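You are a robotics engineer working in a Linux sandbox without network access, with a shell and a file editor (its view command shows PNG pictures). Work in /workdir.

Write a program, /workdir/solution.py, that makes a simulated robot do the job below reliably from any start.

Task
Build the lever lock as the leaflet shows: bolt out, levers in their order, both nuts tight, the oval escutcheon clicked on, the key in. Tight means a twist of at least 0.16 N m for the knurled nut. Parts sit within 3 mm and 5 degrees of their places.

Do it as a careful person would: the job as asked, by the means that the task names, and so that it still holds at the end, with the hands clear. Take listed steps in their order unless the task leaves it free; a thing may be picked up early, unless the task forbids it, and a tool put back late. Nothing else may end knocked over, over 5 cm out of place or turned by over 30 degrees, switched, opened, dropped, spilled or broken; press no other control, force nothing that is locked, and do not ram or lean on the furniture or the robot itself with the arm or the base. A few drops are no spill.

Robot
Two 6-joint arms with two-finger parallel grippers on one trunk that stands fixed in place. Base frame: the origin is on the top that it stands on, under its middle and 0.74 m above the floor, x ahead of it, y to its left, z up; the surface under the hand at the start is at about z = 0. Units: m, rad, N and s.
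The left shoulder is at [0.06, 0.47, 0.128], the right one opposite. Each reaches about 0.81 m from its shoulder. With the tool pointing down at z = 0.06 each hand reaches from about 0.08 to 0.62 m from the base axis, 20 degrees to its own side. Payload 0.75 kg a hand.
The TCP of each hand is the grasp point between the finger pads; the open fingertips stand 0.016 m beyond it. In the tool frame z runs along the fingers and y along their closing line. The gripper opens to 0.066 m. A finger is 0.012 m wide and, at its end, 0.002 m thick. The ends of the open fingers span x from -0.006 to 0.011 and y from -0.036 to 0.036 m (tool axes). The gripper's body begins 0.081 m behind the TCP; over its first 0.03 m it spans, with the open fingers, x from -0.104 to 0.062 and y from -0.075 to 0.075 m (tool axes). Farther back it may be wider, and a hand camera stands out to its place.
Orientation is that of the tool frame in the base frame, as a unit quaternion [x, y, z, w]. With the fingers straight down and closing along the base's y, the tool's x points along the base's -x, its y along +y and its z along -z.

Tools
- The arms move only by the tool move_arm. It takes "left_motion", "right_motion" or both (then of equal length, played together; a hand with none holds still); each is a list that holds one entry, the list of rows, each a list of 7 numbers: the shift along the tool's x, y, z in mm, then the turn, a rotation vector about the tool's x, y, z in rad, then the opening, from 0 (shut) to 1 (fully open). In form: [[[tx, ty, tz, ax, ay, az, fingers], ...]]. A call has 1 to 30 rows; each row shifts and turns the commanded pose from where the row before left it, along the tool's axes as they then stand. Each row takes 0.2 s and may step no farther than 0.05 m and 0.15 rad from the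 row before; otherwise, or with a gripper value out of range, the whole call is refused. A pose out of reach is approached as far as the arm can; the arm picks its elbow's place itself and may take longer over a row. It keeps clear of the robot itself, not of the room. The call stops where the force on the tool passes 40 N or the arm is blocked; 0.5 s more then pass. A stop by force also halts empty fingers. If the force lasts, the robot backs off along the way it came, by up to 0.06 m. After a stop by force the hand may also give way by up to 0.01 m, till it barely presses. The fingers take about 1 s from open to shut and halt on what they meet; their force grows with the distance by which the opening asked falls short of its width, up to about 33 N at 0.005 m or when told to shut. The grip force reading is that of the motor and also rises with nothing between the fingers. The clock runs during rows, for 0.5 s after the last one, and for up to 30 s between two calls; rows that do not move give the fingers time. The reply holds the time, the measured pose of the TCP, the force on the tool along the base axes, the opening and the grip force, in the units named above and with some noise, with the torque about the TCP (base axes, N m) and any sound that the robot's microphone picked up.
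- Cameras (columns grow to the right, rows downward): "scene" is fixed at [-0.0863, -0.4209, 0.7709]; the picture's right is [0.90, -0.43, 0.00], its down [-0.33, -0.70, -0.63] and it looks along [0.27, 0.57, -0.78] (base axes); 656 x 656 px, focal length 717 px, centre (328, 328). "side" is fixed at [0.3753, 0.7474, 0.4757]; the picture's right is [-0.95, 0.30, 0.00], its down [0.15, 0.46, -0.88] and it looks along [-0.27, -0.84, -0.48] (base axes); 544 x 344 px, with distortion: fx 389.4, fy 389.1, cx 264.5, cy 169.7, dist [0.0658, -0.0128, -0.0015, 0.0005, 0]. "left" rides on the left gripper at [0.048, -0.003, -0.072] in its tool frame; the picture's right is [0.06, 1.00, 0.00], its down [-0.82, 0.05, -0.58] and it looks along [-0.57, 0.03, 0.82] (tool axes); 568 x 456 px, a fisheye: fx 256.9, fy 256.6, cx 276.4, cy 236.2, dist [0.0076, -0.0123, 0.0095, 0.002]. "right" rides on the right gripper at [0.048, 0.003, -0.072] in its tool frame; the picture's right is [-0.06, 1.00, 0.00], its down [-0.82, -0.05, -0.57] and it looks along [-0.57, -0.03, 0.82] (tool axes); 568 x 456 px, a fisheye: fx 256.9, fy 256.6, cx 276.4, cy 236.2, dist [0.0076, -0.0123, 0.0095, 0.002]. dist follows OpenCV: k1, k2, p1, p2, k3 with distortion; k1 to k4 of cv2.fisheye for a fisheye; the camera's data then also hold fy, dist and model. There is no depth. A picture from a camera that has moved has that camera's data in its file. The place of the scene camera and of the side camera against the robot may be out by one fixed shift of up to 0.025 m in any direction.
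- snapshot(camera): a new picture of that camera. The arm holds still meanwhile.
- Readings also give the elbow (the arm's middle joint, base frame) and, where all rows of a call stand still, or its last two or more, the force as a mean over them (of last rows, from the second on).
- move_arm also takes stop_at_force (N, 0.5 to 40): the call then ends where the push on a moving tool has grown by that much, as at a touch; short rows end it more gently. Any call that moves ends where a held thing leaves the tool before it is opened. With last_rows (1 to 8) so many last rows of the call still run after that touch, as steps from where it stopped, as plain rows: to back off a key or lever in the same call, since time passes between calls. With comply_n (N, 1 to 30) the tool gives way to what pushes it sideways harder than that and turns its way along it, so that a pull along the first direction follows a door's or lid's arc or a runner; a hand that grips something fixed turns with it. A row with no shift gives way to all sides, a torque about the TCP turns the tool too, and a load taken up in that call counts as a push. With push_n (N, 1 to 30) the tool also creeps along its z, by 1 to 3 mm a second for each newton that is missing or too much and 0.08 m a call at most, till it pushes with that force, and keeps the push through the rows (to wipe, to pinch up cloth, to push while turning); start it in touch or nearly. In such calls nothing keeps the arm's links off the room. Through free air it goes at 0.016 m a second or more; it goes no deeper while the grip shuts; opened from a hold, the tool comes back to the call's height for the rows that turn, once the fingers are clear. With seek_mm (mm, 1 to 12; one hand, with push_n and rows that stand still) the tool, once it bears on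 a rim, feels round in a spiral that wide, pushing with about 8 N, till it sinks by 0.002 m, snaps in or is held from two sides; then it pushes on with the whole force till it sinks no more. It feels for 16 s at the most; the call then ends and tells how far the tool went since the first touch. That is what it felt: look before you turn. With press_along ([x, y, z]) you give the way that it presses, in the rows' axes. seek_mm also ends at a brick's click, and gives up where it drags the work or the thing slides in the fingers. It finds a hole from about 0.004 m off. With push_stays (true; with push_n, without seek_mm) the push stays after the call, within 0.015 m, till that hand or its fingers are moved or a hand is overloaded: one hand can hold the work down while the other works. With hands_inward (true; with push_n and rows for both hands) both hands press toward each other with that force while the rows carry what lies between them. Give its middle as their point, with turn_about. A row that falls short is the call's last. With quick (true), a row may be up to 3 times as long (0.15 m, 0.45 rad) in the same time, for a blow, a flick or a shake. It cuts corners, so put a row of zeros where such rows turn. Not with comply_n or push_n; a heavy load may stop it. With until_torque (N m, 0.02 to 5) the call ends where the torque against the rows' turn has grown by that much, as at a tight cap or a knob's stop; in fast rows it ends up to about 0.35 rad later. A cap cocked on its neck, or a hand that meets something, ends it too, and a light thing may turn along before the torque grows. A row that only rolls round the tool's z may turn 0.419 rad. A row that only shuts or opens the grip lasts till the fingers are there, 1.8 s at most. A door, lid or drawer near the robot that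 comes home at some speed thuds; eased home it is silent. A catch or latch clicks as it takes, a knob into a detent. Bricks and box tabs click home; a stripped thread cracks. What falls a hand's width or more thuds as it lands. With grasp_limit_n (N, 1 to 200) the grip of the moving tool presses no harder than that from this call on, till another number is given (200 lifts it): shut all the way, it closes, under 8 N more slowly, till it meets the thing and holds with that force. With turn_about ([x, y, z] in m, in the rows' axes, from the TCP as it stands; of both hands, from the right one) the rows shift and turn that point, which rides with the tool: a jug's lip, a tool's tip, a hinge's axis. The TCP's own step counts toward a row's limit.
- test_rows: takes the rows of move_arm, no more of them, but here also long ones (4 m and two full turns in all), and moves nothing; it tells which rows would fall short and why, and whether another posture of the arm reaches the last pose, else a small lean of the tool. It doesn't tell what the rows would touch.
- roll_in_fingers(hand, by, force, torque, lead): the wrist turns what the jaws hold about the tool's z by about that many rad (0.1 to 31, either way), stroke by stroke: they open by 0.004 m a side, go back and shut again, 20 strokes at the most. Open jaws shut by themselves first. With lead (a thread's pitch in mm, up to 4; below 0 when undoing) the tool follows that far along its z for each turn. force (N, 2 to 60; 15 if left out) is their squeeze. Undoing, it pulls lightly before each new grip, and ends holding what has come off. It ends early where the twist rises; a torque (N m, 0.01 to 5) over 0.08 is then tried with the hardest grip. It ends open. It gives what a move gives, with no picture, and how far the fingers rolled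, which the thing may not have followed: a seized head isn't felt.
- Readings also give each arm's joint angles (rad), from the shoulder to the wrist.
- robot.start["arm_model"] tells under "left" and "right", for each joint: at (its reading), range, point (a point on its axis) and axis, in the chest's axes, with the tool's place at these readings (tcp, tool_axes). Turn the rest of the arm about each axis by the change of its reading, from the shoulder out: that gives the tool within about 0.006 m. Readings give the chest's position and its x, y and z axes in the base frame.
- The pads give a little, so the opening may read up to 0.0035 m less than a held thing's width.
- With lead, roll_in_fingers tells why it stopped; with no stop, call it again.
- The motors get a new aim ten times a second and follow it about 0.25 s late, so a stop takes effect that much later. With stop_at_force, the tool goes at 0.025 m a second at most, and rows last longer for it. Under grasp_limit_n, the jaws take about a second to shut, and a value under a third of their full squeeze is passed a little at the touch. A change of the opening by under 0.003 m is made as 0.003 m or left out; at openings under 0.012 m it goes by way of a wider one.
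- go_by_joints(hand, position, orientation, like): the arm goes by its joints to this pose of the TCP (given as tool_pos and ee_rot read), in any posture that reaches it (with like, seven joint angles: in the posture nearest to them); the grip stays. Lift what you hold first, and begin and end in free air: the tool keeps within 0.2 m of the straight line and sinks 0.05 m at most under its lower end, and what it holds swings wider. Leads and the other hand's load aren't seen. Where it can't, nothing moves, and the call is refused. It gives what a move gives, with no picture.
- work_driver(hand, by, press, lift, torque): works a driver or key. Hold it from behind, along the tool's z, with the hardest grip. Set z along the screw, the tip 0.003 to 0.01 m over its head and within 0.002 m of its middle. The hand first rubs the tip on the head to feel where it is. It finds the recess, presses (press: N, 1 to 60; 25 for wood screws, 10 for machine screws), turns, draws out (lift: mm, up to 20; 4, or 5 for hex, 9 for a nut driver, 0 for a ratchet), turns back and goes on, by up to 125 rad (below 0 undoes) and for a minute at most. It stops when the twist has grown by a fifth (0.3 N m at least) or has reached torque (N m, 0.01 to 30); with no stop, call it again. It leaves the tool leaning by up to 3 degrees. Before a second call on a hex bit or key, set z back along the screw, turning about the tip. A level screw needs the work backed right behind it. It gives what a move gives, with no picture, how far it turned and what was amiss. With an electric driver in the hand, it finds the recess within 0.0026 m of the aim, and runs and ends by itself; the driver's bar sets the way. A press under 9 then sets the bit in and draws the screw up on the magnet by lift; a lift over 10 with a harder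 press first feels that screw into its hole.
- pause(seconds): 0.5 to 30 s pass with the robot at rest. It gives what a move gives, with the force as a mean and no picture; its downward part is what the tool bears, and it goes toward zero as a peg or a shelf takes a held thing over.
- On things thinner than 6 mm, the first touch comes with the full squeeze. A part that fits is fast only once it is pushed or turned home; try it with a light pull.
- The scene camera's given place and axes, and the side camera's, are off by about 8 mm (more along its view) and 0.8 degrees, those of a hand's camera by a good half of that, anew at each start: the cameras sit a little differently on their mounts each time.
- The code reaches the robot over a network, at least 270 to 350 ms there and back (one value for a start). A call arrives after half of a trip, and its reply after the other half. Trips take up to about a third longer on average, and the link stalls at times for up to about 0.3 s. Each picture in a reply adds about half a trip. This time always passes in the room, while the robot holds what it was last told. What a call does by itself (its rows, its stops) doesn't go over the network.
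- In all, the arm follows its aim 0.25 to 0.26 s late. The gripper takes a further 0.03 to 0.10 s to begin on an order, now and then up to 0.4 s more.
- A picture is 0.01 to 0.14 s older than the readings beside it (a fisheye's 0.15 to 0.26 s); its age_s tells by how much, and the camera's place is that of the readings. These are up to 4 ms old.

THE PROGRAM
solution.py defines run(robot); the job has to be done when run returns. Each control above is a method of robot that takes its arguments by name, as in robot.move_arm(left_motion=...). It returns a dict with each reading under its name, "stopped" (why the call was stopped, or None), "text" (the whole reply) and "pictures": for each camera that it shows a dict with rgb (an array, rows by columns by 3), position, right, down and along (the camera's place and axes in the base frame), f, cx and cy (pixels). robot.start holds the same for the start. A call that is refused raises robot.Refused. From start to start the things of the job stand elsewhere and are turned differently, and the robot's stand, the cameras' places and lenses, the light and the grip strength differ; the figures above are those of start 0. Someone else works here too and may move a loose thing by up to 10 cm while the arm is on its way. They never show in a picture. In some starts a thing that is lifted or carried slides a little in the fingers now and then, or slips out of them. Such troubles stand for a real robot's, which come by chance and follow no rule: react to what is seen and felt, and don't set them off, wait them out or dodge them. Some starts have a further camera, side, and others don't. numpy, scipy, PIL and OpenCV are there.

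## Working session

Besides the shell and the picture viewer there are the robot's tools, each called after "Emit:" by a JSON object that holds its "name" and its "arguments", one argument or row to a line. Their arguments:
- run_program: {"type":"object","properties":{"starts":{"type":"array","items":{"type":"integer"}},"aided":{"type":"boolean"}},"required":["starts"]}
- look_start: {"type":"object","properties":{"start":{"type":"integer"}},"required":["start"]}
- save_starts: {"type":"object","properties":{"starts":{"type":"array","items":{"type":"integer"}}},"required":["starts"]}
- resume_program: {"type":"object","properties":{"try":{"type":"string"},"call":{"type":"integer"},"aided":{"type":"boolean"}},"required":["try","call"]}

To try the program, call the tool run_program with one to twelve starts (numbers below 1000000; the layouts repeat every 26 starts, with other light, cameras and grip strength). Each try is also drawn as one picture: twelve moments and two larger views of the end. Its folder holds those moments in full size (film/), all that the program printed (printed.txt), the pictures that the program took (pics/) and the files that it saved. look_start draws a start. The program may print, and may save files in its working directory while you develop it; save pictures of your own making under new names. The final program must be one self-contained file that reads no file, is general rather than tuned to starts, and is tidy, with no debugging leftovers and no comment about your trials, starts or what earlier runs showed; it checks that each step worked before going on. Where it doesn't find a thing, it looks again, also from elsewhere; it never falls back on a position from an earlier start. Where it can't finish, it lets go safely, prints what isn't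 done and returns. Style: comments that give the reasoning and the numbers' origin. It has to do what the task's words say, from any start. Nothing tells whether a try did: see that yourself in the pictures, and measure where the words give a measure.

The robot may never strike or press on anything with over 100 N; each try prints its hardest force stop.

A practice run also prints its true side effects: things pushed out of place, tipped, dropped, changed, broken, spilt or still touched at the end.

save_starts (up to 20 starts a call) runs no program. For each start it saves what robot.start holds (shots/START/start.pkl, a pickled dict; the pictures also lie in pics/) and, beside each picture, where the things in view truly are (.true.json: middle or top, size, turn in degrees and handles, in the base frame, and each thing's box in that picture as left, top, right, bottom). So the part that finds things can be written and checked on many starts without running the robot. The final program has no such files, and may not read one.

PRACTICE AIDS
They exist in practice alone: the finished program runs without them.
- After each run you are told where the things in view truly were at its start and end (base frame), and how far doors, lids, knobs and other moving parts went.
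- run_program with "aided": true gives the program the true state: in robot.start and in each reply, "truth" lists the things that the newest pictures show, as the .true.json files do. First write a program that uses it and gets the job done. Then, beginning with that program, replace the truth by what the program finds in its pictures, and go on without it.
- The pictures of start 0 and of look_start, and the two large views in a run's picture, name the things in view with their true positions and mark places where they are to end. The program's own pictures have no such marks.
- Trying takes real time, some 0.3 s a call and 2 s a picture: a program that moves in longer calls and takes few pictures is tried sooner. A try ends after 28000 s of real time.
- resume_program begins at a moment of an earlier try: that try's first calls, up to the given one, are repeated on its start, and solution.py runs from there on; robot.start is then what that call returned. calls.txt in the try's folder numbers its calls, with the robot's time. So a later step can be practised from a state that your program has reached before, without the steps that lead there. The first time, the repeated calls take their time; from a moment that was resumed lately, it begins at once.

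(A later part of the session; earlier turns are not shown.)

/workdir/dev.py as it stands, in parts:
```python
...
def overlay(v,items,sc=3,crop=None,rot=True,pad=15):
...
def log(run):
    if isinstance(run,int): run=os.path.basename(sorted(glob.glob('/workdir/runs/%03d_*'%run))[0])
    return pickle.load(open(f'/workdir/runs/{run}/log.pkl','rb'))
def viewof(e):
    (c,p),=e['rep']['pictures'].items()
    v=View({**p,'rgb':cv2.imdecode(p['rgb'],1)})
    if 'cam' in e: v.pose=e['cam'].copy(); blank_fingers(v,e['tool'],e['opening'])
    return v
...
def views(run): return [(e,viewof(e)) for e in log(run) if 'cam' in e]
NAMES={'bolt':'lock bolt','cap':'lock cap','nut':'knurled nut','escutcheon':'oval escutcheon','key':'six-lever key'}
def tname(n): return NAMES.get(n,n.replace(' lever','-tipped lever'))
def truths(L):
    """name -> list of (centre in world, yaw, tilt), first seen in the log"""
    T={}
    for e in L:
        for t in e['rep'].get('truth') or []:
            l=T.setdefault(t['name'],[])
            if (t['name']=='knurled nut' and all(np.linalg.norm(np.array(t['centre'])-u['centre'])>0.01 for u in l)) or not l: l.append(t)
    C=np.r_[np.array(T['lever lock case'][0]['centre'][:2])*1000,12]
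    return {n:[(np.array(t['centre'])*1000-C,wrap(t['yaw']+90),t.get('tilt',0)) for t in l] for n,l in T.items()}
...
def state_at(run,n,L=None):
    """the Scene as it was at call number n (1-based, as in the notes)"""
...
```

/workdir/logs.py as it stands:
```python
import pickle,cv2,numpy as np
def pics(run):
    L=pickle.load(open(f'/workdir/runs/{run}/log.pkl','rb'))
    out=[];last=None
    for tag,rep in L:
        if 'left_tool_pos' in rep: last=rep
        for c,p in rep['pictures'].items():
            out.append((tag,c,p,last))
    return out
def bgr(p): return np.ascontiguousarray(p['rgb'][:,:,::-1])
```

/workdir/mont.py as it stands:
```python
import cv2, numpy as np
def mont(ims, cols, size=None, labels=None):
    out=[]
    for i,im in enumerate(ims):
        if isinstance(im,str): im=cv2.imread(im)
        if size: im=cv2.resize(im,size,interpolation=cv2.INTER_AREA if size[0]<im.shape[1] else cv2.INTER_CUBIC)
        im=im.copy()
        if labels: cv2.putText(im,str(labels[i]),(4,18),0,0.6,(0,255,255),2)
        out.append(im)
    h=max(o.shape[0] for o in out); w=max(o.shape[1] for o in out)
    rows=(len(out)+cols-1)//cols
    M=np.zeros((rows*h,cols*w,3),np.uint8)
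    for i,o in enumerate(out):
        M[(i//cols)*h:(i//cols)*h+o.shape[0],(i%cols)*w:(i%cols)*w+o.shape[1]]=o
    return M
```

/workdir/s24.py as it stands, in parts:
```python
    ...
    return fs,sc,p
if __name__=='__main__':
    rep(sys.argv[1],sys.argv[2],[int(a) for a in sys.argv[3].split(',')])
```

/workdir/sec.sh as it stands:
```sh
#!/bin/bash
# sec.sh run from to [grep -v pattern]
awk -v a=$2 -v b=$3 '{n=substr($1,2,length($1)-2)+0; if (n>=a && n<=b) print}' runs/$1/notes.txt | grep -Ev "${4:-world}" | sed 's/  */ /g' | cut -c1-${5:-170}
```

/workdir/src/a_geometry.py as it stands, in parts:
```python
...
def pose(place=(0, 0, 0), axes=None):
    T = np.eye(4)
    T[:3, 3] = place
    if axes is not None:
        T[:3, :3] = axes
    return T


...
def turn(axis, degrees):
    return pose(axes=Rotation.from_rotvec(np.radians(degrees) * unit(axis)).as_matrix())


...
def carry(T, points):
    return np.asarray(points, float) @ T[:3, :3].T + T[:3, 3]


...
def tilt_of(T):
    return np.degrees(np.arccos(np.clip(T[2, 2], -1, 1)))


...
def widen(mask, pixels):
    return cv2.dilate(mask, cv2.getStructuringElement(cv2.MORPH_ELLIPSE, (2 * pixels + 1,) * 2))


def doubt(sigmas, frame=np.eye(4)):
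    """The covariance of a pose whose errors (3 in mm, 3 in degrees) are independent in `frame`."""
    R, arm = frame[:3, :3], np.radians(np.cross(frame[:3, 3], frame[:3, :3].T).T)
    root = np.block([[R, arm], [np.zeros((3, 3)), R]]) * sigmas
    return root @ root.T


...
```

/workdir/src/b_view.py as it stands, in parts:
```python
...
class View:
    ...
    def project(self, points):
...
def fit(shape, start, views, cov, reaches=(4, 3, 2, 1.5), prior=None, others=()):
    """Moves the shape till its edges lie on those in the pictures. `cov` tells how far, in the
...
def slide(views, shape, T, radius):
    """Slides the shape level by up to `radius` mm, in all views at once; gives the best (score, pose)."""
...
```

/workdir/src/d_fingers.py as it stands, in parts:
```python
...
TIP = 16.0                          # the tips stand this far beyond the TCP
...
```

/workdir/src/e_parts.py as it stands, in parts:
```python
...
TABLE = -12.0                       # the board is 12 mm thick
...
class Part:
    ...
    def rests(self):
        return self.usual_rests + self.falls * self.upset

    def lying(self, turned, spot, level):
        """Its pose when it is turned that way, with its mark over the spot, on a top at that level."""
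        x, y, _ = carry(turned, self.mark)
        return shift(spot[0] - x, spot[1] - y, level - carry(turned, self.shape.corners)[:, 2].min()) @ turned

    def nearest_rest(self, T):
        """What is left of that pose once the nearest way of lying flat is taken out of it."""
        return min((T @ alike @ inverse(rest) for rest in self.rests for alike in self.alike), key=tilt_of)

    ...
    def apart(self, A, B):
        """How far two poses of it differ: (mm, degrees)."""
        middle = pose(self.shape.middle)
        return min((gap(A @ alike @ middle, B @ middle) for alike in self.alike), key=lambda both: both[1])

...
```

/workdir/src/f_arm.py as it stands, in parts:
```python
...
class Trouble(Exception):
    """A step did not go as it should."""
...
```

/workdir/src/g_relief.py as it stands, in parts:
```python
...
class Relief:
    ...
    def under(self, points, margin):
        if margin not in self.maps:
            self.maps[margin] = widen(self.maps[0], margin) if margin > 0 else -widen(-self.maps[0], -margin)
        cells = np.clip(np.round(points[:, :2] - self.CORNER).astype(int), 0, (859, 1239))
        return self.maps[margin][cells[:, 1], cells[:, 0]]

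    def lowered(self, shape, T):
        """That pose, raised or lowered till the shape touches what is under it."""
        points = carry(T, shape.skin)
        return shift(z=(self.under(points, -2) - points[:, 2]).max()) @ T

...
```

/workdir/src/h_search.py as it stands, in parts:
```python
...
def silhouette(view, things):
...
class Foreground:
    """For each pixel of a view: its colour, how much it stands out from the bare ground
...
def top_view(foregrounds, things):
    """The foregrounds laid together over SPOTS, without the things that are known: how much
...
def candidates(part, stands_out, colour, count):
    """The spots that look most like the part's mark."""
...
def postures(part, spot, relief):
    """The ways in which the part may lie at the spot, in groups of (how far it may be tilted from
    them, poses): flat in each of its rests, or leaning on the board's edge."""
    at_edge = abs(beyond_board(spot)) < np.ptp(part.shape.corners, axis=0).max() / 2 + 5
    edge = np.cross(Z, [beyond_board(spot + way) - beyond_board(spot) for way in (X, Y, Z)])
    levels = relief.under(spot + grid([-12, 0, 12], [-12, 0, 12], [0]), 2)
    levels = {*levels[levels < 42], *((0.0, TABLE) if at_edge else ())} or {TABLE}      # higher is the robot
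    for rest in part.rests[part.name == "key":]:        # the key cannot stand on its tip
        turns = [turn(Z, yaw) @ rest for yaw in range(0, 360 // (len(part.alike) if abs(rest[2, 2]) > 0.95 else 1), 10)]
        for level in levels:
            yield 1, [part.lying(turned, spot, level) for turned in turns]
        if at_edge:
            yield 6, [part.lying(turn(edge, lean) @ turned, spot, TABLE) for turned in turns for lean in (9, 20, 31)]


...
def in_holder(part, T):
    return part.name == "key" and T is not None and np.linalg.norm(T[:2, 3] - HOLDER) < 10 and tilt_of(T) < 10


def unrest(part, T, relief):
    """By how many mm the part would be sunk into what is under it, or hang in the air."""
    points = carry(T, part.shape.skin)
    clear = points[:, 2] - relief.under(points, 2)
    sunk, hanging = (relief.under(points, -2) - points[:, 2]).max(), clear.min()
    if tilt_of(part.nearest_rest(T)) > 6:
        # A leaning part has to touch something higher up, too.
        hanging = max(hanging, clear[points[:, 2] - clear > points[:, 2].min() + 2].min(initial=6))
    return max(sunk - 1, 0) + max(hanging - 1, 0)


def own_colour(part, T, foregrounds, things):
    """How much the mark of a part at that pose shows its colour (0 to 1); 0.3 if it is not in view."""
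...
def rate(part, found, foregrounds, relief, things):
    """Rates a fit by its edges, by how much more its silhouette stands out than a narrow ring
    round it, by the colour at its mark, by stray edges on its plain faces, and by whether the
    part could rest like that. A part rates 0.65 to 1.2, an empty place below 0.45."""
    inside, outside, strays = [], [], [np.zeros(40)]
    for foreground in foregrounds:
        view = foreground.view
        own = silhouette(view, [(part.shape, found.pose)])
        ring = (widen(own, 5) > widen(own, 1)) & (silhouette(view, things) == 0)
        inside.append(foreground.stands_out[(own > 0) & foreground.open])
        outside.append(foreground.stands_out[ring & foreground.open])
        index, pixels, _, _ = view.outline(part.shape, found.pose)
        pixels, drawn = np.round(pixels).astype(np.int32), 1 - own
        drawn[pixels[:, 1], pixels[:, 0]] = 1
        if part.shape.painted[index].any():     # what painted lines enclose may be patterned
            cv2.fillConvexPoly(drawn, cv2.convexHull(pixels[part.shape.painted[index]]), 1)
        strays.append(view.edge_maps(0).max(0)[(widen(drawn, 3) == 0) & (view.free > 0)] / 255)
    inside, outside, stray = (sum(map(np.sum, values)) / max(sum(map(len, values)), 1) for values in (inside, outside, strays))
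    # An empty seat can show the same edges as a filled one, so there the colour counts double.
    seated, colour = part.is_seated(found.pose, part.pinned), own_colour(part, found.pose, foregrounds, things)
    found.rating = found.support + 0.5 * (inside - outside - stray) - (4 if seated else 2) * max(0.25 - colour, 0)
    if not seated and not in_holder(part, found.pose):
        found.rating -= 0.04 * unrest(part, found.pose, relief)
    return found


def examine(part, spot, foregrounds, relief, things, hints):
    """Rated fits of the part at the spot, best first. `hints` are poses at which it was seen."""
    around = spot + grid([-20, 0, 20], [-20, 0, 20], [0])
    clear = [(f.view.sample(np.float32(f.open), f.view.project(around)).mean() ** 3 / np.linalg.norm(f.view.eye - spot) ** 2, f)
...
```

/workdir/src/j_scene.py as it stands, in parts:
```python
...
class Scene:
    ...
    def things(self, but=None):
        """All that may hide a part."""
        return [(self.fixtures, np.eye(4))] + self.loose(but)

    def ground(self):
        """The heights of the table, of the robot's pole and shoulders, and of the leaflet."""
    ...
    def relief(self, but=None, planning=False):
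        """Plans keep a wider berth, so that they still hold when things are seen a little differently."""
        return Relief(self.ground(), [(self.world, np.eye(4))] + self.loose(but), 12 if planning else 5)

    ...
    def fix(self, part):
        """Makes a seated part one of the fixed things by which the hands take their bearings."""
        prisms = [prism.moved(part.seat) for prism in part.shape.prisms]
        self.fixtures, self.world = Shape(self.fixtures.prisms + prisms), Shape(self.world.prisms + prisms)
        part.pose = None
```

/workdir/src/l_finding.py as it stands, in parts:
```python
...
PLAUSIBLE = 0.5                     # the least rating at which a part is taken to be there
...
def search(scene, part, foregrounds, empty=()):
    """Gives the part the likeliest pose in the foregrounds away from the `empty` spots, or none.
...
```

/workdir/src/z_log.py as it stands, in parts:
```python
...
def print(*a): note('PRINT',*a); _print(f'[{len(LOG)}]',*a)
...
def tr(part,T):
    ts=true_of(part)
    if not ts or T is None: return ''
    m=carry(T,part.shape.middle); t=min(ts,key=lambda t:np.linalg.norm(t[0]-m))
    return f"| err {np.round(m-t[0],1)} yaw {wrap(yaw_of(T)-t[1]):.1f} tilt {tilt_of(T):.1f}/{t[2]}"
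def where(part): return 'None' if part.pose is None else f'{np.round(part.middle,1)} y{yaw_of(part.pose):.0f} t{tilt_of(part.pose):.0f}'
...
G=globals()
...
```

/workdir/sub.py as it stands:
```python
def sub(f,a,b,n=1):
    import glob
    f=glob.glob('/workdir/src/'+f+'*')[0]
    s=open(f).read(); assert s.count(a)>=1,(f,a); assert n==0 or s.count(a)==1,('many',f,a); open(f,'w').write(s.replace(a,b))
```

```bash
cd /workdir; cp -r src old/src_025; cat > ed1.py <<'E'
from sub import sub
sub('h_', '''    """By how many mm the part would be sunk into what is under it, or hang in the air."""
    points = carry(T, part.shape.skin)
    clear = points[:, 2] - relief.under(points, 2)
    sunk, hanging = (relief.under(points, -2) - points[:, 2]).max(), clear.min()
    if tilt_of(part.nearest_rest(T)) > 6:
        # A leaning part has to touch something higher up, too.
        hanging = max(hanging, clear[points[:, 2] - clear > points[:, 2].min() + 2].min(initial=6))
    return max(sunk - 1, 0) + max(hanging - 1, 0)
''', '''    """By how many mm the part would be sunk into what is under it, hang in the air, or have its
    weight too far out to stay up."""
    points, weight = carry(T, part.shape.skin), carry(T, (part.mark + part.shape.middle) / 2)
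    clear = points[:, 2] - relief.under(points, 2)
    sunk, hanging = (relief.under(points, -2) - points[:, 2]).max(), max(clear.min(), 0)
    borne = points[clear < hanging + 2].astype(np.float32)
    within = cv2.pointPolygonTest(cv2.convexHull(borne[:, :2].copy()), (float(weight[0]), float(weight[1])), True)
    return max(sunk - 1, 0) + max(hanging - 1, 0) + np.clip(0.15 * (weight[2] - borne[:, 2].min()) - within - 2, 0, 7)
''')
sub('h_', '''        own = silhouette(view, [(part.shape, found.pose)])
        ring = (widen(own, 5) > widen(own, 1)) & (silhouette(view, things) == 0)
        inside.append(foreground.stands_out[(own > 0) & foreground.open])
''', '''        own, bare = silhouette(view, [(part.shape, found.pose)]), silhouette(view, things) == 0
        ring = (widen(own, 5) > widen(own, 1)) & bare
        # Where another thing is, the picture stands out in any case, which tells nothing either way.
        inside.append(np.where(bare, foreground.stands_out, 0.5)[(own > 0) & foreground.open])
''')
sub('h_', '''        found.rating -= 0.04 * unrest(part, found.pose, relief)
    return found
''', '''        found.rating -= 0.04 * unrest(part, found.pose, relief)
    # What could not be taken may be something else that looks like it.
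    skin = carry(found.pose, part.shape.skin)
    found.rating -= min(0.08 * sum(np.linalg.norm(skin - tool[:3, 3] - TIP * tool[:3, 2], axis=1).min() < 15
                                   for tool in part.failures), 0.24)
    return found
''')
sub('h_', '''    for rest in part.rests[part.name == "key":]:        # the key cannot stand on its tip
        turns = [turn(Z, yaw) @ rest for yaw in range(0, 360 // (len(part.alike) if abs(rest[2, 2]) > 0.95 else 1), 10)]
''', '''    for rest in part.rests[part.name == "key":]:        # the key cannot stand on its tip
        turns = [turn(Z, yaw) @ rest for yaw in range(0, 360 // (len(part.alike) if abs(rest[2, 2]) > 0.95 else 1), 10)]
''')
E
python3 ed1.py; grep -n "lying(" src/*.py; cat > s40.py <<'E'
# replay search on the three looks after a drop, then examine on later close pictures
from dev import *
import time
def truth_at(L,n,name):
    C=[t for x in L for t in x['rep'].get('truth') or [] if t['name']=='lever lock case'][0]
    T=[t for t in L[n-1]['rep'].get('truth') or [] if t['name']==tname(name)]
    return [(np.array(t['centre'])*1000-np.r_[np.array(C['centre'][:2])*1000,12],t['tilt']) for t in T]
def prep(run,n,name,L):
    sc=state_at(run,n,L); p=[p for p in sc.parts if p.name==name][0]; p.upset=True
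    if name in('escutcheon','key','nut'): sc.fix(sc.parts[9])
    return sc,p
def tell(p,fs,tr):
    b=fs[0]; m=carry(b.pose,p.shape.middle); rv=[f for f in fs if p.apart(f.pose,b.pose)[1]>30][:1]
    return f"{b.rating:.2f} s{b.support:.2f} t{tilt_of(b.pose):.0f} err{np.round(m-tr[0][0]) if tr else np.round(m)} true t{tr[0][1] if tr else None} rival {[(round(float(f.rating),2),int(tilt_of(f.pose))) for f in rv]}"
if __name__=='__main__':
  for a in sys.argv[1:]:
    run,name,ns=a.split(':'); L=log(run); name=name.replace('_',' '); mode=ns[0]; ns=[int(x) for x in ns[1:].split(',')]
    ns=[max(i+1 for i in range(n) if 'cam' in L[i]) for n in ns]
    sc,p=prep(run,ns[0],name,L); F=[Foreground(viewof(L[n-1]),sc.ground()) for n in ns]; tr=next((t for n in ns for t in [truth_at(L,n,name)] if t),[]); t0=time.time()
    if mode=='s':
        p.pose=None; G=sys.modules['dev'].__dict__; ex=G['examine']
        def examine2(part,spot,*r):
            fs=ex(part,spot,*r)
            if fs: print('    ',spot.round(),tell(p,fs,tr),flush=True)
            return fs
        G['examine']=examine2; search(sc,p,F); G['examine']=ex
        print(a,'search ->',None if p.pose is None else (np.round(p.middle-tr[0][0]),int(tilt_of(p.pose))),'%.0fs'%(time.time()-t0),flush=True)
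    else:
        hint=[x for x in L[:ns[0]] if 'parts' in x][-1]['parts'][sc.parts.index(p)]
        fs=examine(p,carry(hint,p.mark),F,sc.relief(p),sc.things(p),[hint]); print(a,tell(p,fs,tr),'%.0fs'%(time.time()-t0),flush=True)
E
for s in 110 118 119 124; do python3 - <<E
from dev import *
L=log('025_start$s'); d={110:266,118:229,119:332,124:187}[$s]
print($s,[(i+1,int(L[i]['cam'][2,3]),any(t['name']=='six-lever key' for t in L[i]['rep']['truth'])) for i in range(d,min(d+70,len(L))) if 'cam' in L[i]])
E
done
```

```text
src/e_parts.py:96:    def lying(self, turned, spot, level):
src/h_search.py:146:            yield 1, [part.lying(turned, spot, level) for turned in turns]
src/h_search.py:148:            yield 6, [part.lying(turn(edge, lean) @ turned, spot, TABLE) for turned in turns for lean in (9, 20, 31)]
src/k_planning.py:118:            put = part.lying(turn(Z, yaw) @ rest, spot, level)
110 [(271, 200, True), (273, 200, True), (276, 197, True), (278, 217, True), (280, 220, True), (282, 223, True), (284, 193, True), (287, 206, True), (289, 226, True), (291, 192, True), (294, 208, True), (296, 207, True), (298, 209, True), (300, 179, True), (303, 210, True), (306, 216, True), (309, 203, True), (312, 203, True), (314, 292, True), (317, 294, True), (320, 292, True), (323, 166, True), (328, 165, True), (330, 137, True), (335, 143, True)]
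118 [(235, 183, True), (239, 175, True), (241, 257, True), (245, 264, True), (248, 269, True), (253, 134, True), (256, 137, True), (258, 142, True), (260, 140, True), (264, 143, True), (267, 102, True), (272, 146, True), (274, 140, True), (276, 107, True), (282, 144, True), (284, 140, True), (286, 105, True), (294, 139, True), (297, 101, True)]
119 [(337, 183, True), (339, 179, True), (341, 268, True), (344, 269, True), (347, 270, True), (349, 158, True), (352, 156, True), (354, 142, True), (357, 157, True), (360, 120, True), (369, 140, True), (372, 140, True), (375, 141, True), (377, 155, True), (379, 121, True), (383, 126, True), (387, 133, True), (390, 121, True), (393, 124, True), (398, 124, True), (400, 126, True)]
124 [(192, 200, True), (194, 202, True), (197, 202, True), (200, 199, True), (203, 193, True), (206, 190, True), (209, 193, True), (211, 172, True), (214, 190, True), (217, 192, True), (218, 192, True), (220, 180, True), (223, 181, True), (226, 178, True), (230, 227, True), (232, 225, True), (235, 207, True), (238, 209, True), (241, 198, True), (244, 197, True), (247, 200, True), (249, 179, True), (251, 147, True), (254, 185, True), (257, 192, True)]
```

```bash
cd /workdir; cat > ed2.py <<'E'
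from sub import sub
sub('h_', '''        for level in levels:
            yield 1, [part.lying(turned, spot, level) for turned in turns]
        if at_edge:
            yield 6, [part.lying(turn(edge, lean) @ turned, spot, TABLE) for turned in turns for lean in (9, 20, 31)]
''', '''        # Of the key, the bow, the shank or the bit may be what stands out.
        for along in (-5, 20, 45) if part.name == "key" else (0,):
            spots = [spot + along * turned[:3, 2] for turned in turns]
            for level in levels:
                yield 1, [part.lying(turned, at, level) for turned, at in zip(turns, spots)]
            if at_edge:
                yield 6, [part.lying(turn(edge, lean) @ turned, at, TABLE) for turned, at in zip(turns, spots) for lean in (9, 20, 31)]
''')
sub('l_', '''            if best > (PLAUSIBLE if part.name == "key" else 0.9):
''', '''            if best > 0.9 or (in_holder(part, part.pose) and not part.upset):
''')
E
python3 ed2.py; (python3 s40.py 025_start110:key:s314,317,320 025_start110:key:i271 025_start110:key:i276 025_start124:key:i192 025_start124:key:i214,217 > o1.txt 2>&1 &) ; python3 s40.py 025_start118:key:s241,245,248 025_start119:key:s341,344,347 025_start118:key:i258 025_start118:key:i264 025_start118:key:i253 025_start118:key:i253,256 025_start119:key:i349 025_start119:key:i337; sleep 5; cat o1.txt
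```

```text
     [ -76. -250.   40.] 0.02 s0.39 t1 err[ 30. -36.  39.] true t90 rival [(-0.04, 104)]
     [ -78. -214.    6.] 0.95 s0.72 t88 err[-1. -0.  3.] true t90 rival [(0.88, 89)]
025_start118:key:s241,245,248 search -> (array([-1., -0.,  3.]), 88) 22s
     [ -76. -250.   40.] 0.16 s0.10 t0 err[ -13. -163.   39.] true t90 rival [(-0.07, 84)]
     [ -42. -106.    6.] 1.05 s0.77 t89 err[-1.  1. -1.] true t90 rival [(0.93, 89)]
025_start119:key:s341,344,347 search -> (array([-1.,  1., -1.]), 88) 22s
025_start118:key:i258 0.75 s0.70 t89 err[-31. 454.  11.] true t90 rival [(0.73, 83)] 12s
025_start118:key:i264 0.83 s0.69 t90 err[-29. 459.  11.] true t90 rival [(0.8, 80)] 11s
025_start118:key:i253 1.00 s0.85 t89 err[-1. -0. -0.] true t90 rival [(0.89, 88)] 3s
025_start118:key:i253,256 0.92 s0.80 t90 err[-1. -0. -1.] true t90 rival [(0.79, 89)] 4s
025_start119:key:i349 1.01 s0.83 t90 err[-1.  1. -1.] true t90 rival [(0.84, 90)] 5s
025_start119:key:i337 0.34 s0.35 t90 err[21. 23. 24.] true t90 rival [(0.29, 90)] 7s
     [ -76. -250.   40.] 0.95 s0.73 t90 err[ -86. -175.    5.] true t112 rival [(0.94, 90)]
025_start110:key:s314,317,320 search -> (array([ -86., -175.,    5.]), 90) 5s
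025_start110:key:i271 0.45 s0.57 t107 err[ 0. 19.  7.] true t112 rival [(0.27, 155)] 10s
025_start110:key:i276 0.51 s0.39 t1 err[-14.  81.  21.] true t112 rival [(0.35, 83)] 8s
025_start124:key:i192 0.32 s0.21 t90 err[-6. 67. 34.] true t112 rival [(0.21, 89)] 10s
025_start124:key:i214,217 0.43 s0.29 t2 err[-3. 94. 28.] true t112 rival [(0.23, 84)] 15s
```

```bash
cd /workdir; sed -i 's/s{b.support:.2f} t/s{b.support:.2f} n{b.count:.0f} t/' s40.py; cat > t1.py <<'E'
from s40 import *
run='025_start110'; L=log(run); ns=[314,317,320]; sc,p=prep(run,314,'key',L); F=[Foreground(viewof(L[n-1]),sc.ground()) for n in ns]; tr=truth_at(L,314,'key'); p.pose=None
ims=[]
for spot in candidates(p,*top_view(F,sc.things()),6)[:4]:
    fs=examine(p,spot,F,sc.relief(),sc.things(),[]); print(spot.round(),tell(p,fs,tr),flush=True)
    if len(ims)<6:
      for f in F:
        v=f.view; u=v.project(carry(fs[0].pose,p.shape.middle)); u=np.clip(u,50,(518,406)); ims.append(cv2.resize(overlay(v,[(p.shape,fs[0].pose)],4,(u[0]-50,u[1]-50,u[0]+50,u[1]+50)),(400,400)))
cv2.imwrite('v/a.png',np.vstack([np.hstack(ims[:3]),np.hstack(ims[3:6])]))
print(p.shape.weights.sum())
E
python3 t1.py
```

```text
[ -76. -250.   40.] 0.95 s0.73 n23 t90 err[ -86. -175.    5.] true t112 rival [(0.94, 90)]
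[ 266. -200.   -6.] 0.62 s0.63 n131 t82 err[ 285. -137.  -18.] true t112 rival [(0.61, 83)]
[   4. -102.    6.] 0.69 s0.52 n303 t66 err[ -0. -24.  -3.] true t112 rival [(0.66, 82)]
[ 288. -212.   -6.] 0.64 s0.63 n115 t97 err[ 273. -132.  -19.] true t112 rival [(0.57, 82)]
991.0602498516935
```

View /workdir/v/a.png

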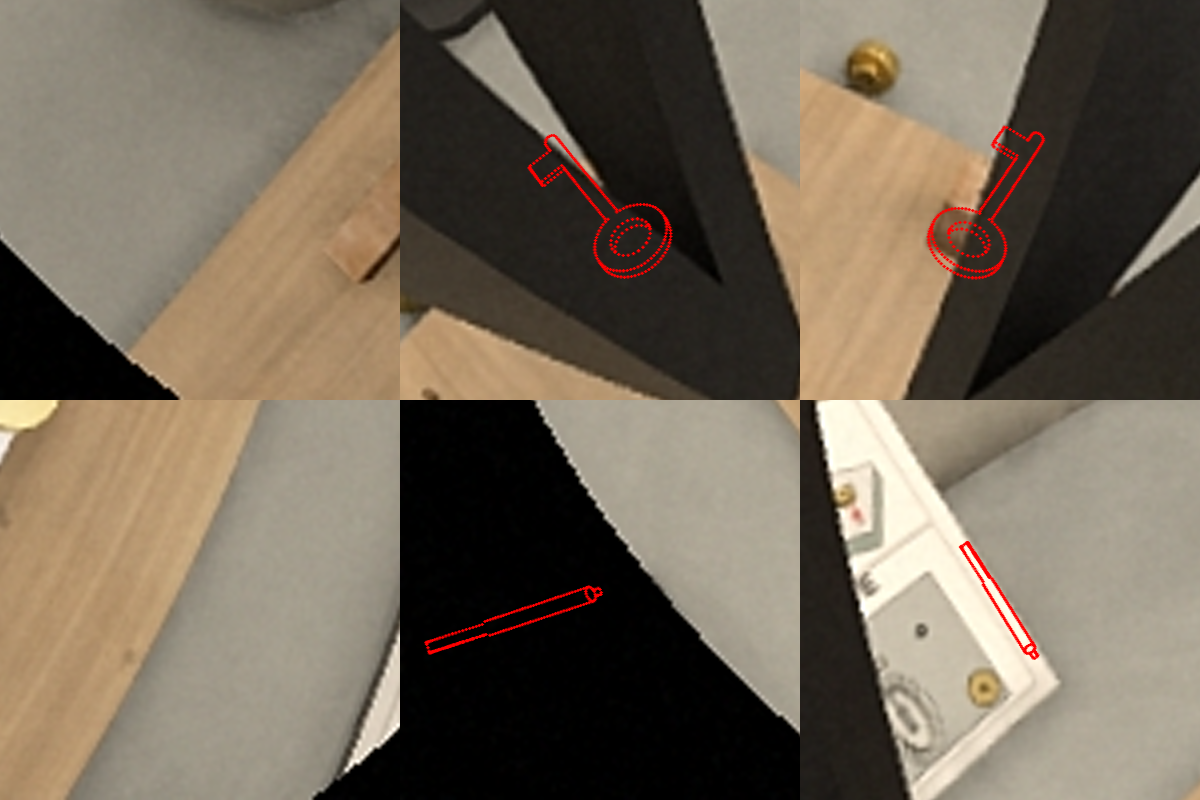

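```bash
cd /workdir; cat > ed3.py <<'E'
from sub import sub
sub('h_', '''    found.rating = found.support + 0.5 * (inside - outside - stray) - (4 if seated else 2) * max(0.25 - colour, 0)
''', '''    in_view = min(found.count / 50, 1)      # a mere glimpse past the fingers fits anything
    found.rating = in_view * (found.support + 0.5 * (inside - outside - stray)) - (4 if seated else 2) * max(0.25 - colour, 0)
''')
sub('l_', '''        if best.rating > max(rival + 0.1, PLAUSIBLE + 0.1) or (best.rating < PLAUSIBLE and len(foregrounds) > 1):
''', '''        enough = CERTAIN if part.upset and len(foregrounds) == 1 else PLAUSIBLE + 0.1
        if best.rating > max(rival + 0.1, enough) or (best.rating < PLAUSIBLE and len(foregrounds) > 1):
''')
sub('l_', '''PLAUSIBLE = 0.5                     # the least rating at which a part is taken to be there
''', '''PLAUSIBLE, CERTAIN = 0.5, 0.9       # ratings: the least at which a part may be there, and one beyond doubt
''')
sub('l_', "if best > 0.9 or", "if best > CERTAIN or")
sub('l_', '''    part.pose = None
    raise Trouble("the %s was not found" % part.name)
''', '''    part.pose, part.failures = None, []
    raise Trouble("the %s was not found" % part.name)
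''')
E
python3 ed3.py; cat > t1.py <<'E'
from s40 import *
ims=[]
for run,ns in (('025_start110',[314,317,320]),('025_start124',[192,194,197])):
  L=log(run); sc,p=prep(run,ns[0],'key',L); F=[Foreground(viewof(L[n-1]),sc.ground()) for n in ns]; tr=truth_at(L,ns[0],'key'); p.pose=None
  m=tr[0][0]; views=[f.view for f in F]; fs=[]
  for yaw in range(0,360,10):
    for roll in (0,180):
      R=turn(Z,yaw)@turn(X,tr[0][1])@turn(Z,roll); T=pose(m)@R@pose(-p.shape.middle); s,T=slide(views[:2],p.shape,T,12); fs.append((s,T))
  out=[]
  for s,T in sorted(fs,key=lambda x:-x[0])[:6]:
    cov=doubt((4,4,3,6,6,6),pose(p.shape.middle,T[:3,:3].T)); out.append(rate(p,fit(p.shape,T,views,cov,(5,4,3,2,1.5),others=sc.things()),F,sc.relief(),sc.things()))
  out.sort(key=lambda f:-f.rating); print('ideal',tell(p,out,tr),'unrest',unrest(p,out[0].pose,sc.relief()),'col',own_colour(p,out[0].pose,F,sc.things()))
  spot=candidates(p,*top_view(F,sc.things()),6); print(np.round(spot)); spot=min(spot,key=lambda s:np.linalg.norm(s-m))
  fs=examine(p,spot,F,sc.relief(),sc.things(),[]); print(spot.round(),tell(p,fs,tr),flush=True)
  for f in F:
        v=f.view; u=v.project(m); k=70*257/np.linalg.norm(m-v.eye); u=np.clip(u,k,(568-k,456-k)); ims.append(cv2.resize(overlay(v,[(p.shape,out[0].pose),(p.shape,fs[0].pose)],4,(u[0]-k,u[1]-k,u[0]+k,u[1]+k)),(400,400)))
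cv2.imwrite('v/a.png',np.vstack([np.hstack(ims[:3]),np.hstack(ims[3:6])]))
E
python3 t1.py
```

```text
ideal 0.54 s0.43 n513 t113 err[ -0. -10.  -4.] true t112 rival [(0.49, 113)] unrest 0.0 col 0.38065252734165145
[[ -76. -250.   40.]
 [ 266. -200.   -6.]
 [   4. -102.    6.]
 [ 288. -212.   -6.]
 [ 282.  270.   -6.]
 [   6.  -70.    6.]
 [ 254.  254.   -6.]]
[  6. -70.   6.] 0.91 s0.70 n444 t117 err[ 0.  1. -0.] true t112 rival [(0.7, 90)]
ideal 0.78 s0.60 n472 t114 err[1. 1. 0.] true t112 rival [(0.6, 112)] unrest 0.7824998510783772 col 0.2610757468326727
[[ -76. -250.   40.]
 [ -26.  -70.    6.]
 [ 236. -270.   -6.]
 [  52.   12.    6.]
 [   4. -100.    6.]
 [ -50.   -2.    6.]
 [ 200.  178.   -6.]]
[   4. -100.    6.] 0.29 s0.27 n447 t90 err[ 3. -1. -4.] true t112 rival [(0.28, 80)]
```

View /workdir/v/a.png

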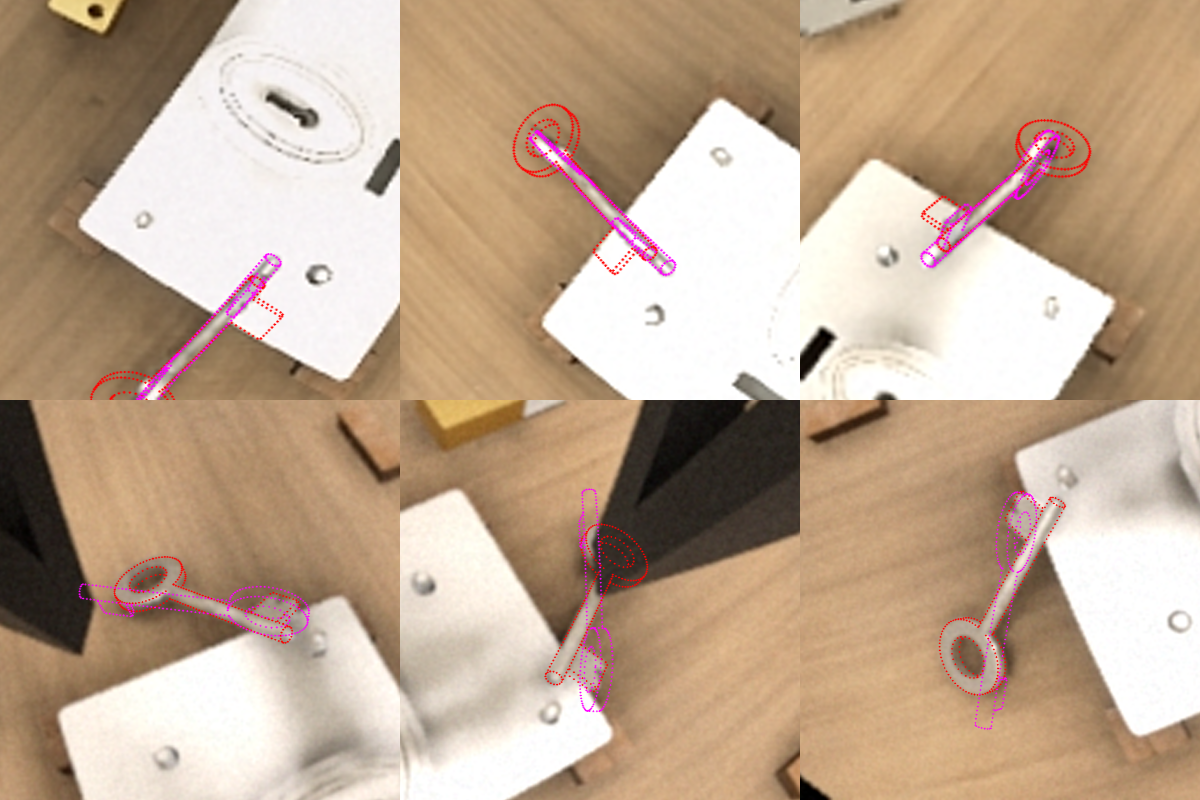

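```bash
cd /workdir; cat > ed4.py <<'E'
from sub import sub
sub('h_', '''            spots = [spot + along * turned[:3, 2] for turned in turns]
            for level in levels:
                yield 1, [part.lying(turned, at, level) for turned, at in zip(turns, spots)]
            if at_edge:
                yield 6, [part.lying(turn(edge, lean) @ turned, at, TABLE) for turned, at in zip(turns, spots) for lean in (9, 20, 31)]
''', '''            places = [(turned, spot + along * turned[:3, 2]) for turned in turns]
            for level in levels:
                yield 1, [part.lying(turned, at, level) for turned, at in places]
            if part.name == "key" and part.upset:       # it is long enough to lean on anything near it
                poses = [relief.lowered(part.shape, part.lying(turn(np.cross(Z, turned[:3, 2]), lean) @ turned, at, 0))
                         for turned, at in places for lean in (-24, -12, 12, 24)]
                yield 6, [T for T in poses if unrest(part, T, relief) < 1.5]
            elif at_edge:
                yield 6, [part.lying(turn(edge, lean) @ turned, at, TABLE) for turned, at in places for lean in (9, 20, 31)]
''')
E
python3 ed4.py; (python3 s40.py 025_start110:key:s314,317,320 025_start110:key:i271 025_start110:key:i276,278  > o1.txt 2>&1 &) ; python3 s40.py 025_start124:key:s192,194,197 025_start118:key:i258,264 025_start118:key:i258,260,272; sleep 1; cat o1.txt
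```

```text
     [ -76. -250.   40.] 0.35 s0.28 n228 t106 err[ -60. -156.   17.] true t112 rival [(0.28, 0)]
     [-26. -70.   6.] 0.48 s0.43 n413 t90 err[10. 21.  9.] true t112 rival [(0.32, 65)]
     [ 236. -270.   -6.] 0.81 s0.60 n119 t78 err[ 266. -202.  -19.] true t112 rival [(0.63, 90)]
     [52. 12.  6.] 0.34 s0.49 n296 t102 err[60. 79.  1.] true t112 rival [(0.25, 81)]
     [   4. -100.    6.] 0.79 s0.64 n459 t114 err[1. 0. 0.] true t112 rival [(0.59, 113)]
     [-50.  -2.   6.] 0.50 s0.58 n256 t90 err[-46.  82.  -4.] true t112 rival [(0.38, 90)]
     [200. 178.  -6.] 0.76 s0.75 n62 t78 err[218. 268. -13.] true t112 rival [(0.5, 81)]
025_start124:key:s192,194,197 search -> (array([ 266., -202.,  -19.]), 77) 79s
025_start118:key:i258,264 0.47 s0.50 n294 t83 err[-30. 457.   4.] true t90 rival [(0.32, 90)] 8s
025_start118:key:i258,260,272 0.50 s0.48 n450 t90 err[-28. 455.  11.] true t90 rival [(0.32, 77)] 8s
     [ -76. -250.   40.] 0.53 s0.42 n41 t101 err[ -76. -180.    6.] true t112 rival [(0.53, 96)]
     [ 266. -200.   -6.] 0.69 s0.65 n117 t67 err[ 257. -124.  -16.] true t112 rival [(0.65, 80)]
     [   4. -102.    6.] 0.92 s0.63 n330 t107 err[ 1.  3. -1.] true t112 rival [(0.88, 116)]
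025_start110:key:s314,317,320 search -> (array([ 1.,  3., -1.]), 106) 26s
025_start110:key:i271 0.31 s0.39 n149 t79 err[-1. 72. 22.] true t112 rival [(0.22, 157)] 12s
025_start110:key:i276,278 0.40 s0.29 n180 t1 err[-14.  81.  21.] true t112 rival [(0.3, 73)] 19s
```

```bash
cd /workdir; ./sec.sh 025_start119 352 420 'world|follow' 175 | head -60
```

```text
[352] examine key at [ -50. -100. 12.] 2 [(0.33, 90), (0.28, 90), (0.24, 90), (0.22, 80)] | err [ 3.2 -5.8 -0.8] yaw 90.8 tilt 90.3/90
[352] inspect key False [-59.2 -85.4 17.8] y104 t109
[352] examine key at [ -76. -250. 40.] 3 [(0.18, 0), (0.18, 86), (0.12, 82), (0.0, 89)] | err [ -12.8 -164. 38.7] yaw 51.7 tilt 0.4/90
[352] examine key at [ -42. -106. 6.] 3 [(0.59, 108), (0.56, 90), (0.55, 80), (0.55, 106)] | err [ 3.8 0.6 14.8] yaw 155.6 tilt 108.6/90
[352] examine key at [-74. -72. 6.] 3 [(1.05, 90), (1.05, 88), (1.04, 89), (1.01, 87)] | err [-0.5 -0.3 0. ] yaw -83.2 tilt 90.4/90
[352] search key [-63.5 -86.3 3. ] y-135 t90
[353] move 15.7 miss [-0.29 -0.13 1.27] 0.19deg F [0.8, -1.0, 0.1] open 65.7
[354] examine key at [-75. -72. 3.] 1 [(1.07, 89), (1.06, 88), (1.05, 89), (1.02, 89)] | err [-0.9 -0.4 -1. ] yaw -84.2 tilt 89.7/90
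[354] inspect key True [-63.9 -86.4 2. ] y-136 t90
[354] take left 18.6 lean 37 [ 0. 13.2 80.44 95.85 95.85 -47.27] 38 None 0.2s
[354] -- pick
[356] move 46.2 miss [-1.44 1.76 -0.03] 0.15deg F [0.0, 0.8, -0.3] open 37.7
[357] track key 0.66 n193 d [-5.97 0.49 0.18 1.01 4.65 -0.06] | err [ 1.1 1.2 -0.5] yaw -79.6 tilt 90.2/90
[357] rating 0.84
[358] move 35.1 miss [ 2.14 -0.77 1.55] 0.49deg F [0.9, 0.7, 0.4] open 37.7
[359] move 2.8 miss [-1.66 -0.07 -1.78] 0.40deg F [0.5, -0.3, -0.9] open 37.7
[360] track key 0.64 n190 d [ 4.02 -0.05 0.25 -0.03 -3.23 -0.11] | err [-0.3 0.2 -0.3] yaw -82.9 tilt 90.5/90
[361] move 10.2 miss [-1.59 -1.84 1.53] 0.72deg F [0.0, -0.8, 1.8] open 37.5
[362] move 2.9 miss [-0.99 -1.35 1.84] 0.32deg F [1.0, -1.3, 3.0] open 37.5
[363] move 2.5 miss [-0.58 -1.33 2.04] 0.21deg F [0.1, -1.2, -0.4] open 37.7
[364] move 2.5 miss [ 0.02 -0.85 1.64] 0.43deg F [0.3, -1.9, 3.6] open 37.5
[365] grip 0 -> 0.0 25.6
[365] PRINT Trouble: the grip missed the key
[365] -- put_away
[366] grip 4.0 -> 4.0 0.0
[367] move 53.1 miss [ 0.39 1.85 -1.44] 0.29deg F [0.9, 0.4, 0.2] open 4.0
[367] -- put_away
[367] -- find
[368] move 37.5 miss [ 0.35 1.39 -2.23] 0.81deg F [-1.5, 1.6, -1.1] open 66.0
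[369] examine key at [-75. -73. 3.] 1 [(0.71, 90), (0.71, 89), (0.7, 89), (0.63, 89)] | err [-29.7 47.3 0.8] yaw -100.3 tilt 90.1/90
[371] move 10.9 miss [-0.04 -0.56 -1.27] 0.25deg F [-0.2, 0.1, -1.0] open 66.0
[372] examine key at [-75. -73. 3.] 2 [(0.63, 90), (0.63, 90), (0.6, 90), (0.59, 90)] | err [-26.8 49. -0.7] yaw 75.6 tilt 90.0/90
[374] move 12.2 miss [-1.45 -0.08 -1.48] 0.38deg F [-0.4, 0.6, -0.9] open 66.0
[375] examine key at [-75. -73. 3.] 3 [(0.58, 89), (0.57, 89), (0.56, 89), (0.56, 89)] | err [-22. 50.5 -0.9] yaw 65.2 tilt 89.6/90
[375] inspect key True [-76. -56.5 2.1] y11 t90
[375] take left 15.2 lean 38 [ -0. 11.84 80.41 95.85 95.85 -47.27] 44 None 0.2s
[375] -- pick
[376] move 13.8 miss [ 1.76 -1.7 0.85] 0.36deg F [-2.3, 4.0, -0.6] open 44.0
[377] track key 0.51 n195 d [ 0.59 0.04 -0.11 0.09 -0.49 -0.08] | err [-21.8 50.7 -0.4] yaw 65.5 tilt 90.1/90
[377] rating 0.65
[378] move 33.4 miss [-0.2 -1.67 -0.48] 0.34deg F [0.8, -2.7, 0.4] open 44.0
[379] track key 0.48 n190 d [ 1.21 -0.21 0. -0.05 -1.14 -0.08] | err [-21.5 50.8 -0.5] yaw 64.4 tilt 89.9/90
[380] move 11.6 miss [0.01 0.42 1.33] 0.10deg F [0.8, -2.7, 2.0] open 44.0
[381] grip 0 -> 24.8 33.1
[382] move 20.0 miss [ 0.85 1.63 -4.52] 0.88deg F [0.3, -1.0, -0.8] open 24.8
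[383] hand key 0.44 n171 SLID d [-0.31 0.01 0.1 -0.03 -0.46 -0.07] seat [-73.91 -21.92 16.68 90.91 7.57 6.87] | err [-19.2 51.6 0.8] yaw 77.8 tilt 91.1/90
[383] -- lead_in
[386] move 162.2 miss [0.09 2.6 5.54] 0.98deg F [-0.9, 0.4, 0.3] open 24.8
[387] hand key 0.38 n173 SLID d [ 0. -0.61 0.41 -2.03 -1.17 2.88] seat [-3.07 4.09 51.28 0.4 3.16 0.29] | err [-12.7 -0.2 -54.8] yaw 2.3 tilt 3.2/158
[388] move 11.4 miss [ 0.18 1.67 -1.03] 0.42deg F [-0.1, 0.2, -0.8] open 24.8
[389] move 2.0 miss [-0.44 0.06 -1.22] 0.21deg F [0.0, -0.2, -1.3] open 24.8
[390] hand key 0.40 n171 SLID d [-0.19 -1.04 -0.54 -3.38 0.84 4.35] seat [-7.06 -0.95 39.3 -0.56 5.59 -0.27] | err [-13. -1.5 -54.9] yaw 1.7 tilt 5.6/161
[391] move 1.8 miss [ 2.19 -0.41 1.96] 0.32deg F [1.3, -1.7, -0.4] open 24.8
[392] move 3.0 miss [-0.32 -0.22 1.06] 0.41deg F [0.0, 0.0, -0.5] open 24.8
[393] hand key 0.37 n170 SLID d [-0.21 0.07 0.02 0.26 0.72 -0.44] seat [ 0.81 -1.32 41.6 -0.94 -0.72 0.04] | err [ -6.7 -1.6 -56.4] yaw 2.0 tilt 1.2/167
[394] move 0.9 miss [-2.83 0.84 -3.7 ] 0.80deg F [-0.6, -0.2, -0.8] open 24.8
[395] move 4.7 miss [ 0.87 1.42 -1.79] 0.46deg F [-0.8, 0.2, -2.1] open 24.8
[396] move 2.4 miss [-0.36 -0.48 1.37] 0.40deg F [-0.9, 0.5, 0.0] open 24.8
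[397] move 1.5 miss [-0.25 -0.17 -0.42] 0.19deg F [0.8, -0.6, -1.4] open 24.8
[398] hand key 0.39 n170 SLID d [-0.02 -0.05 -0.11 -0.39 0.35 0.9 ] seat [-1.7 -0.72 39.98 -0.35 0.97 -0.02] | err [ -8. -0.5 -56. ] yaw 2.0 tilt 1.0/166
```

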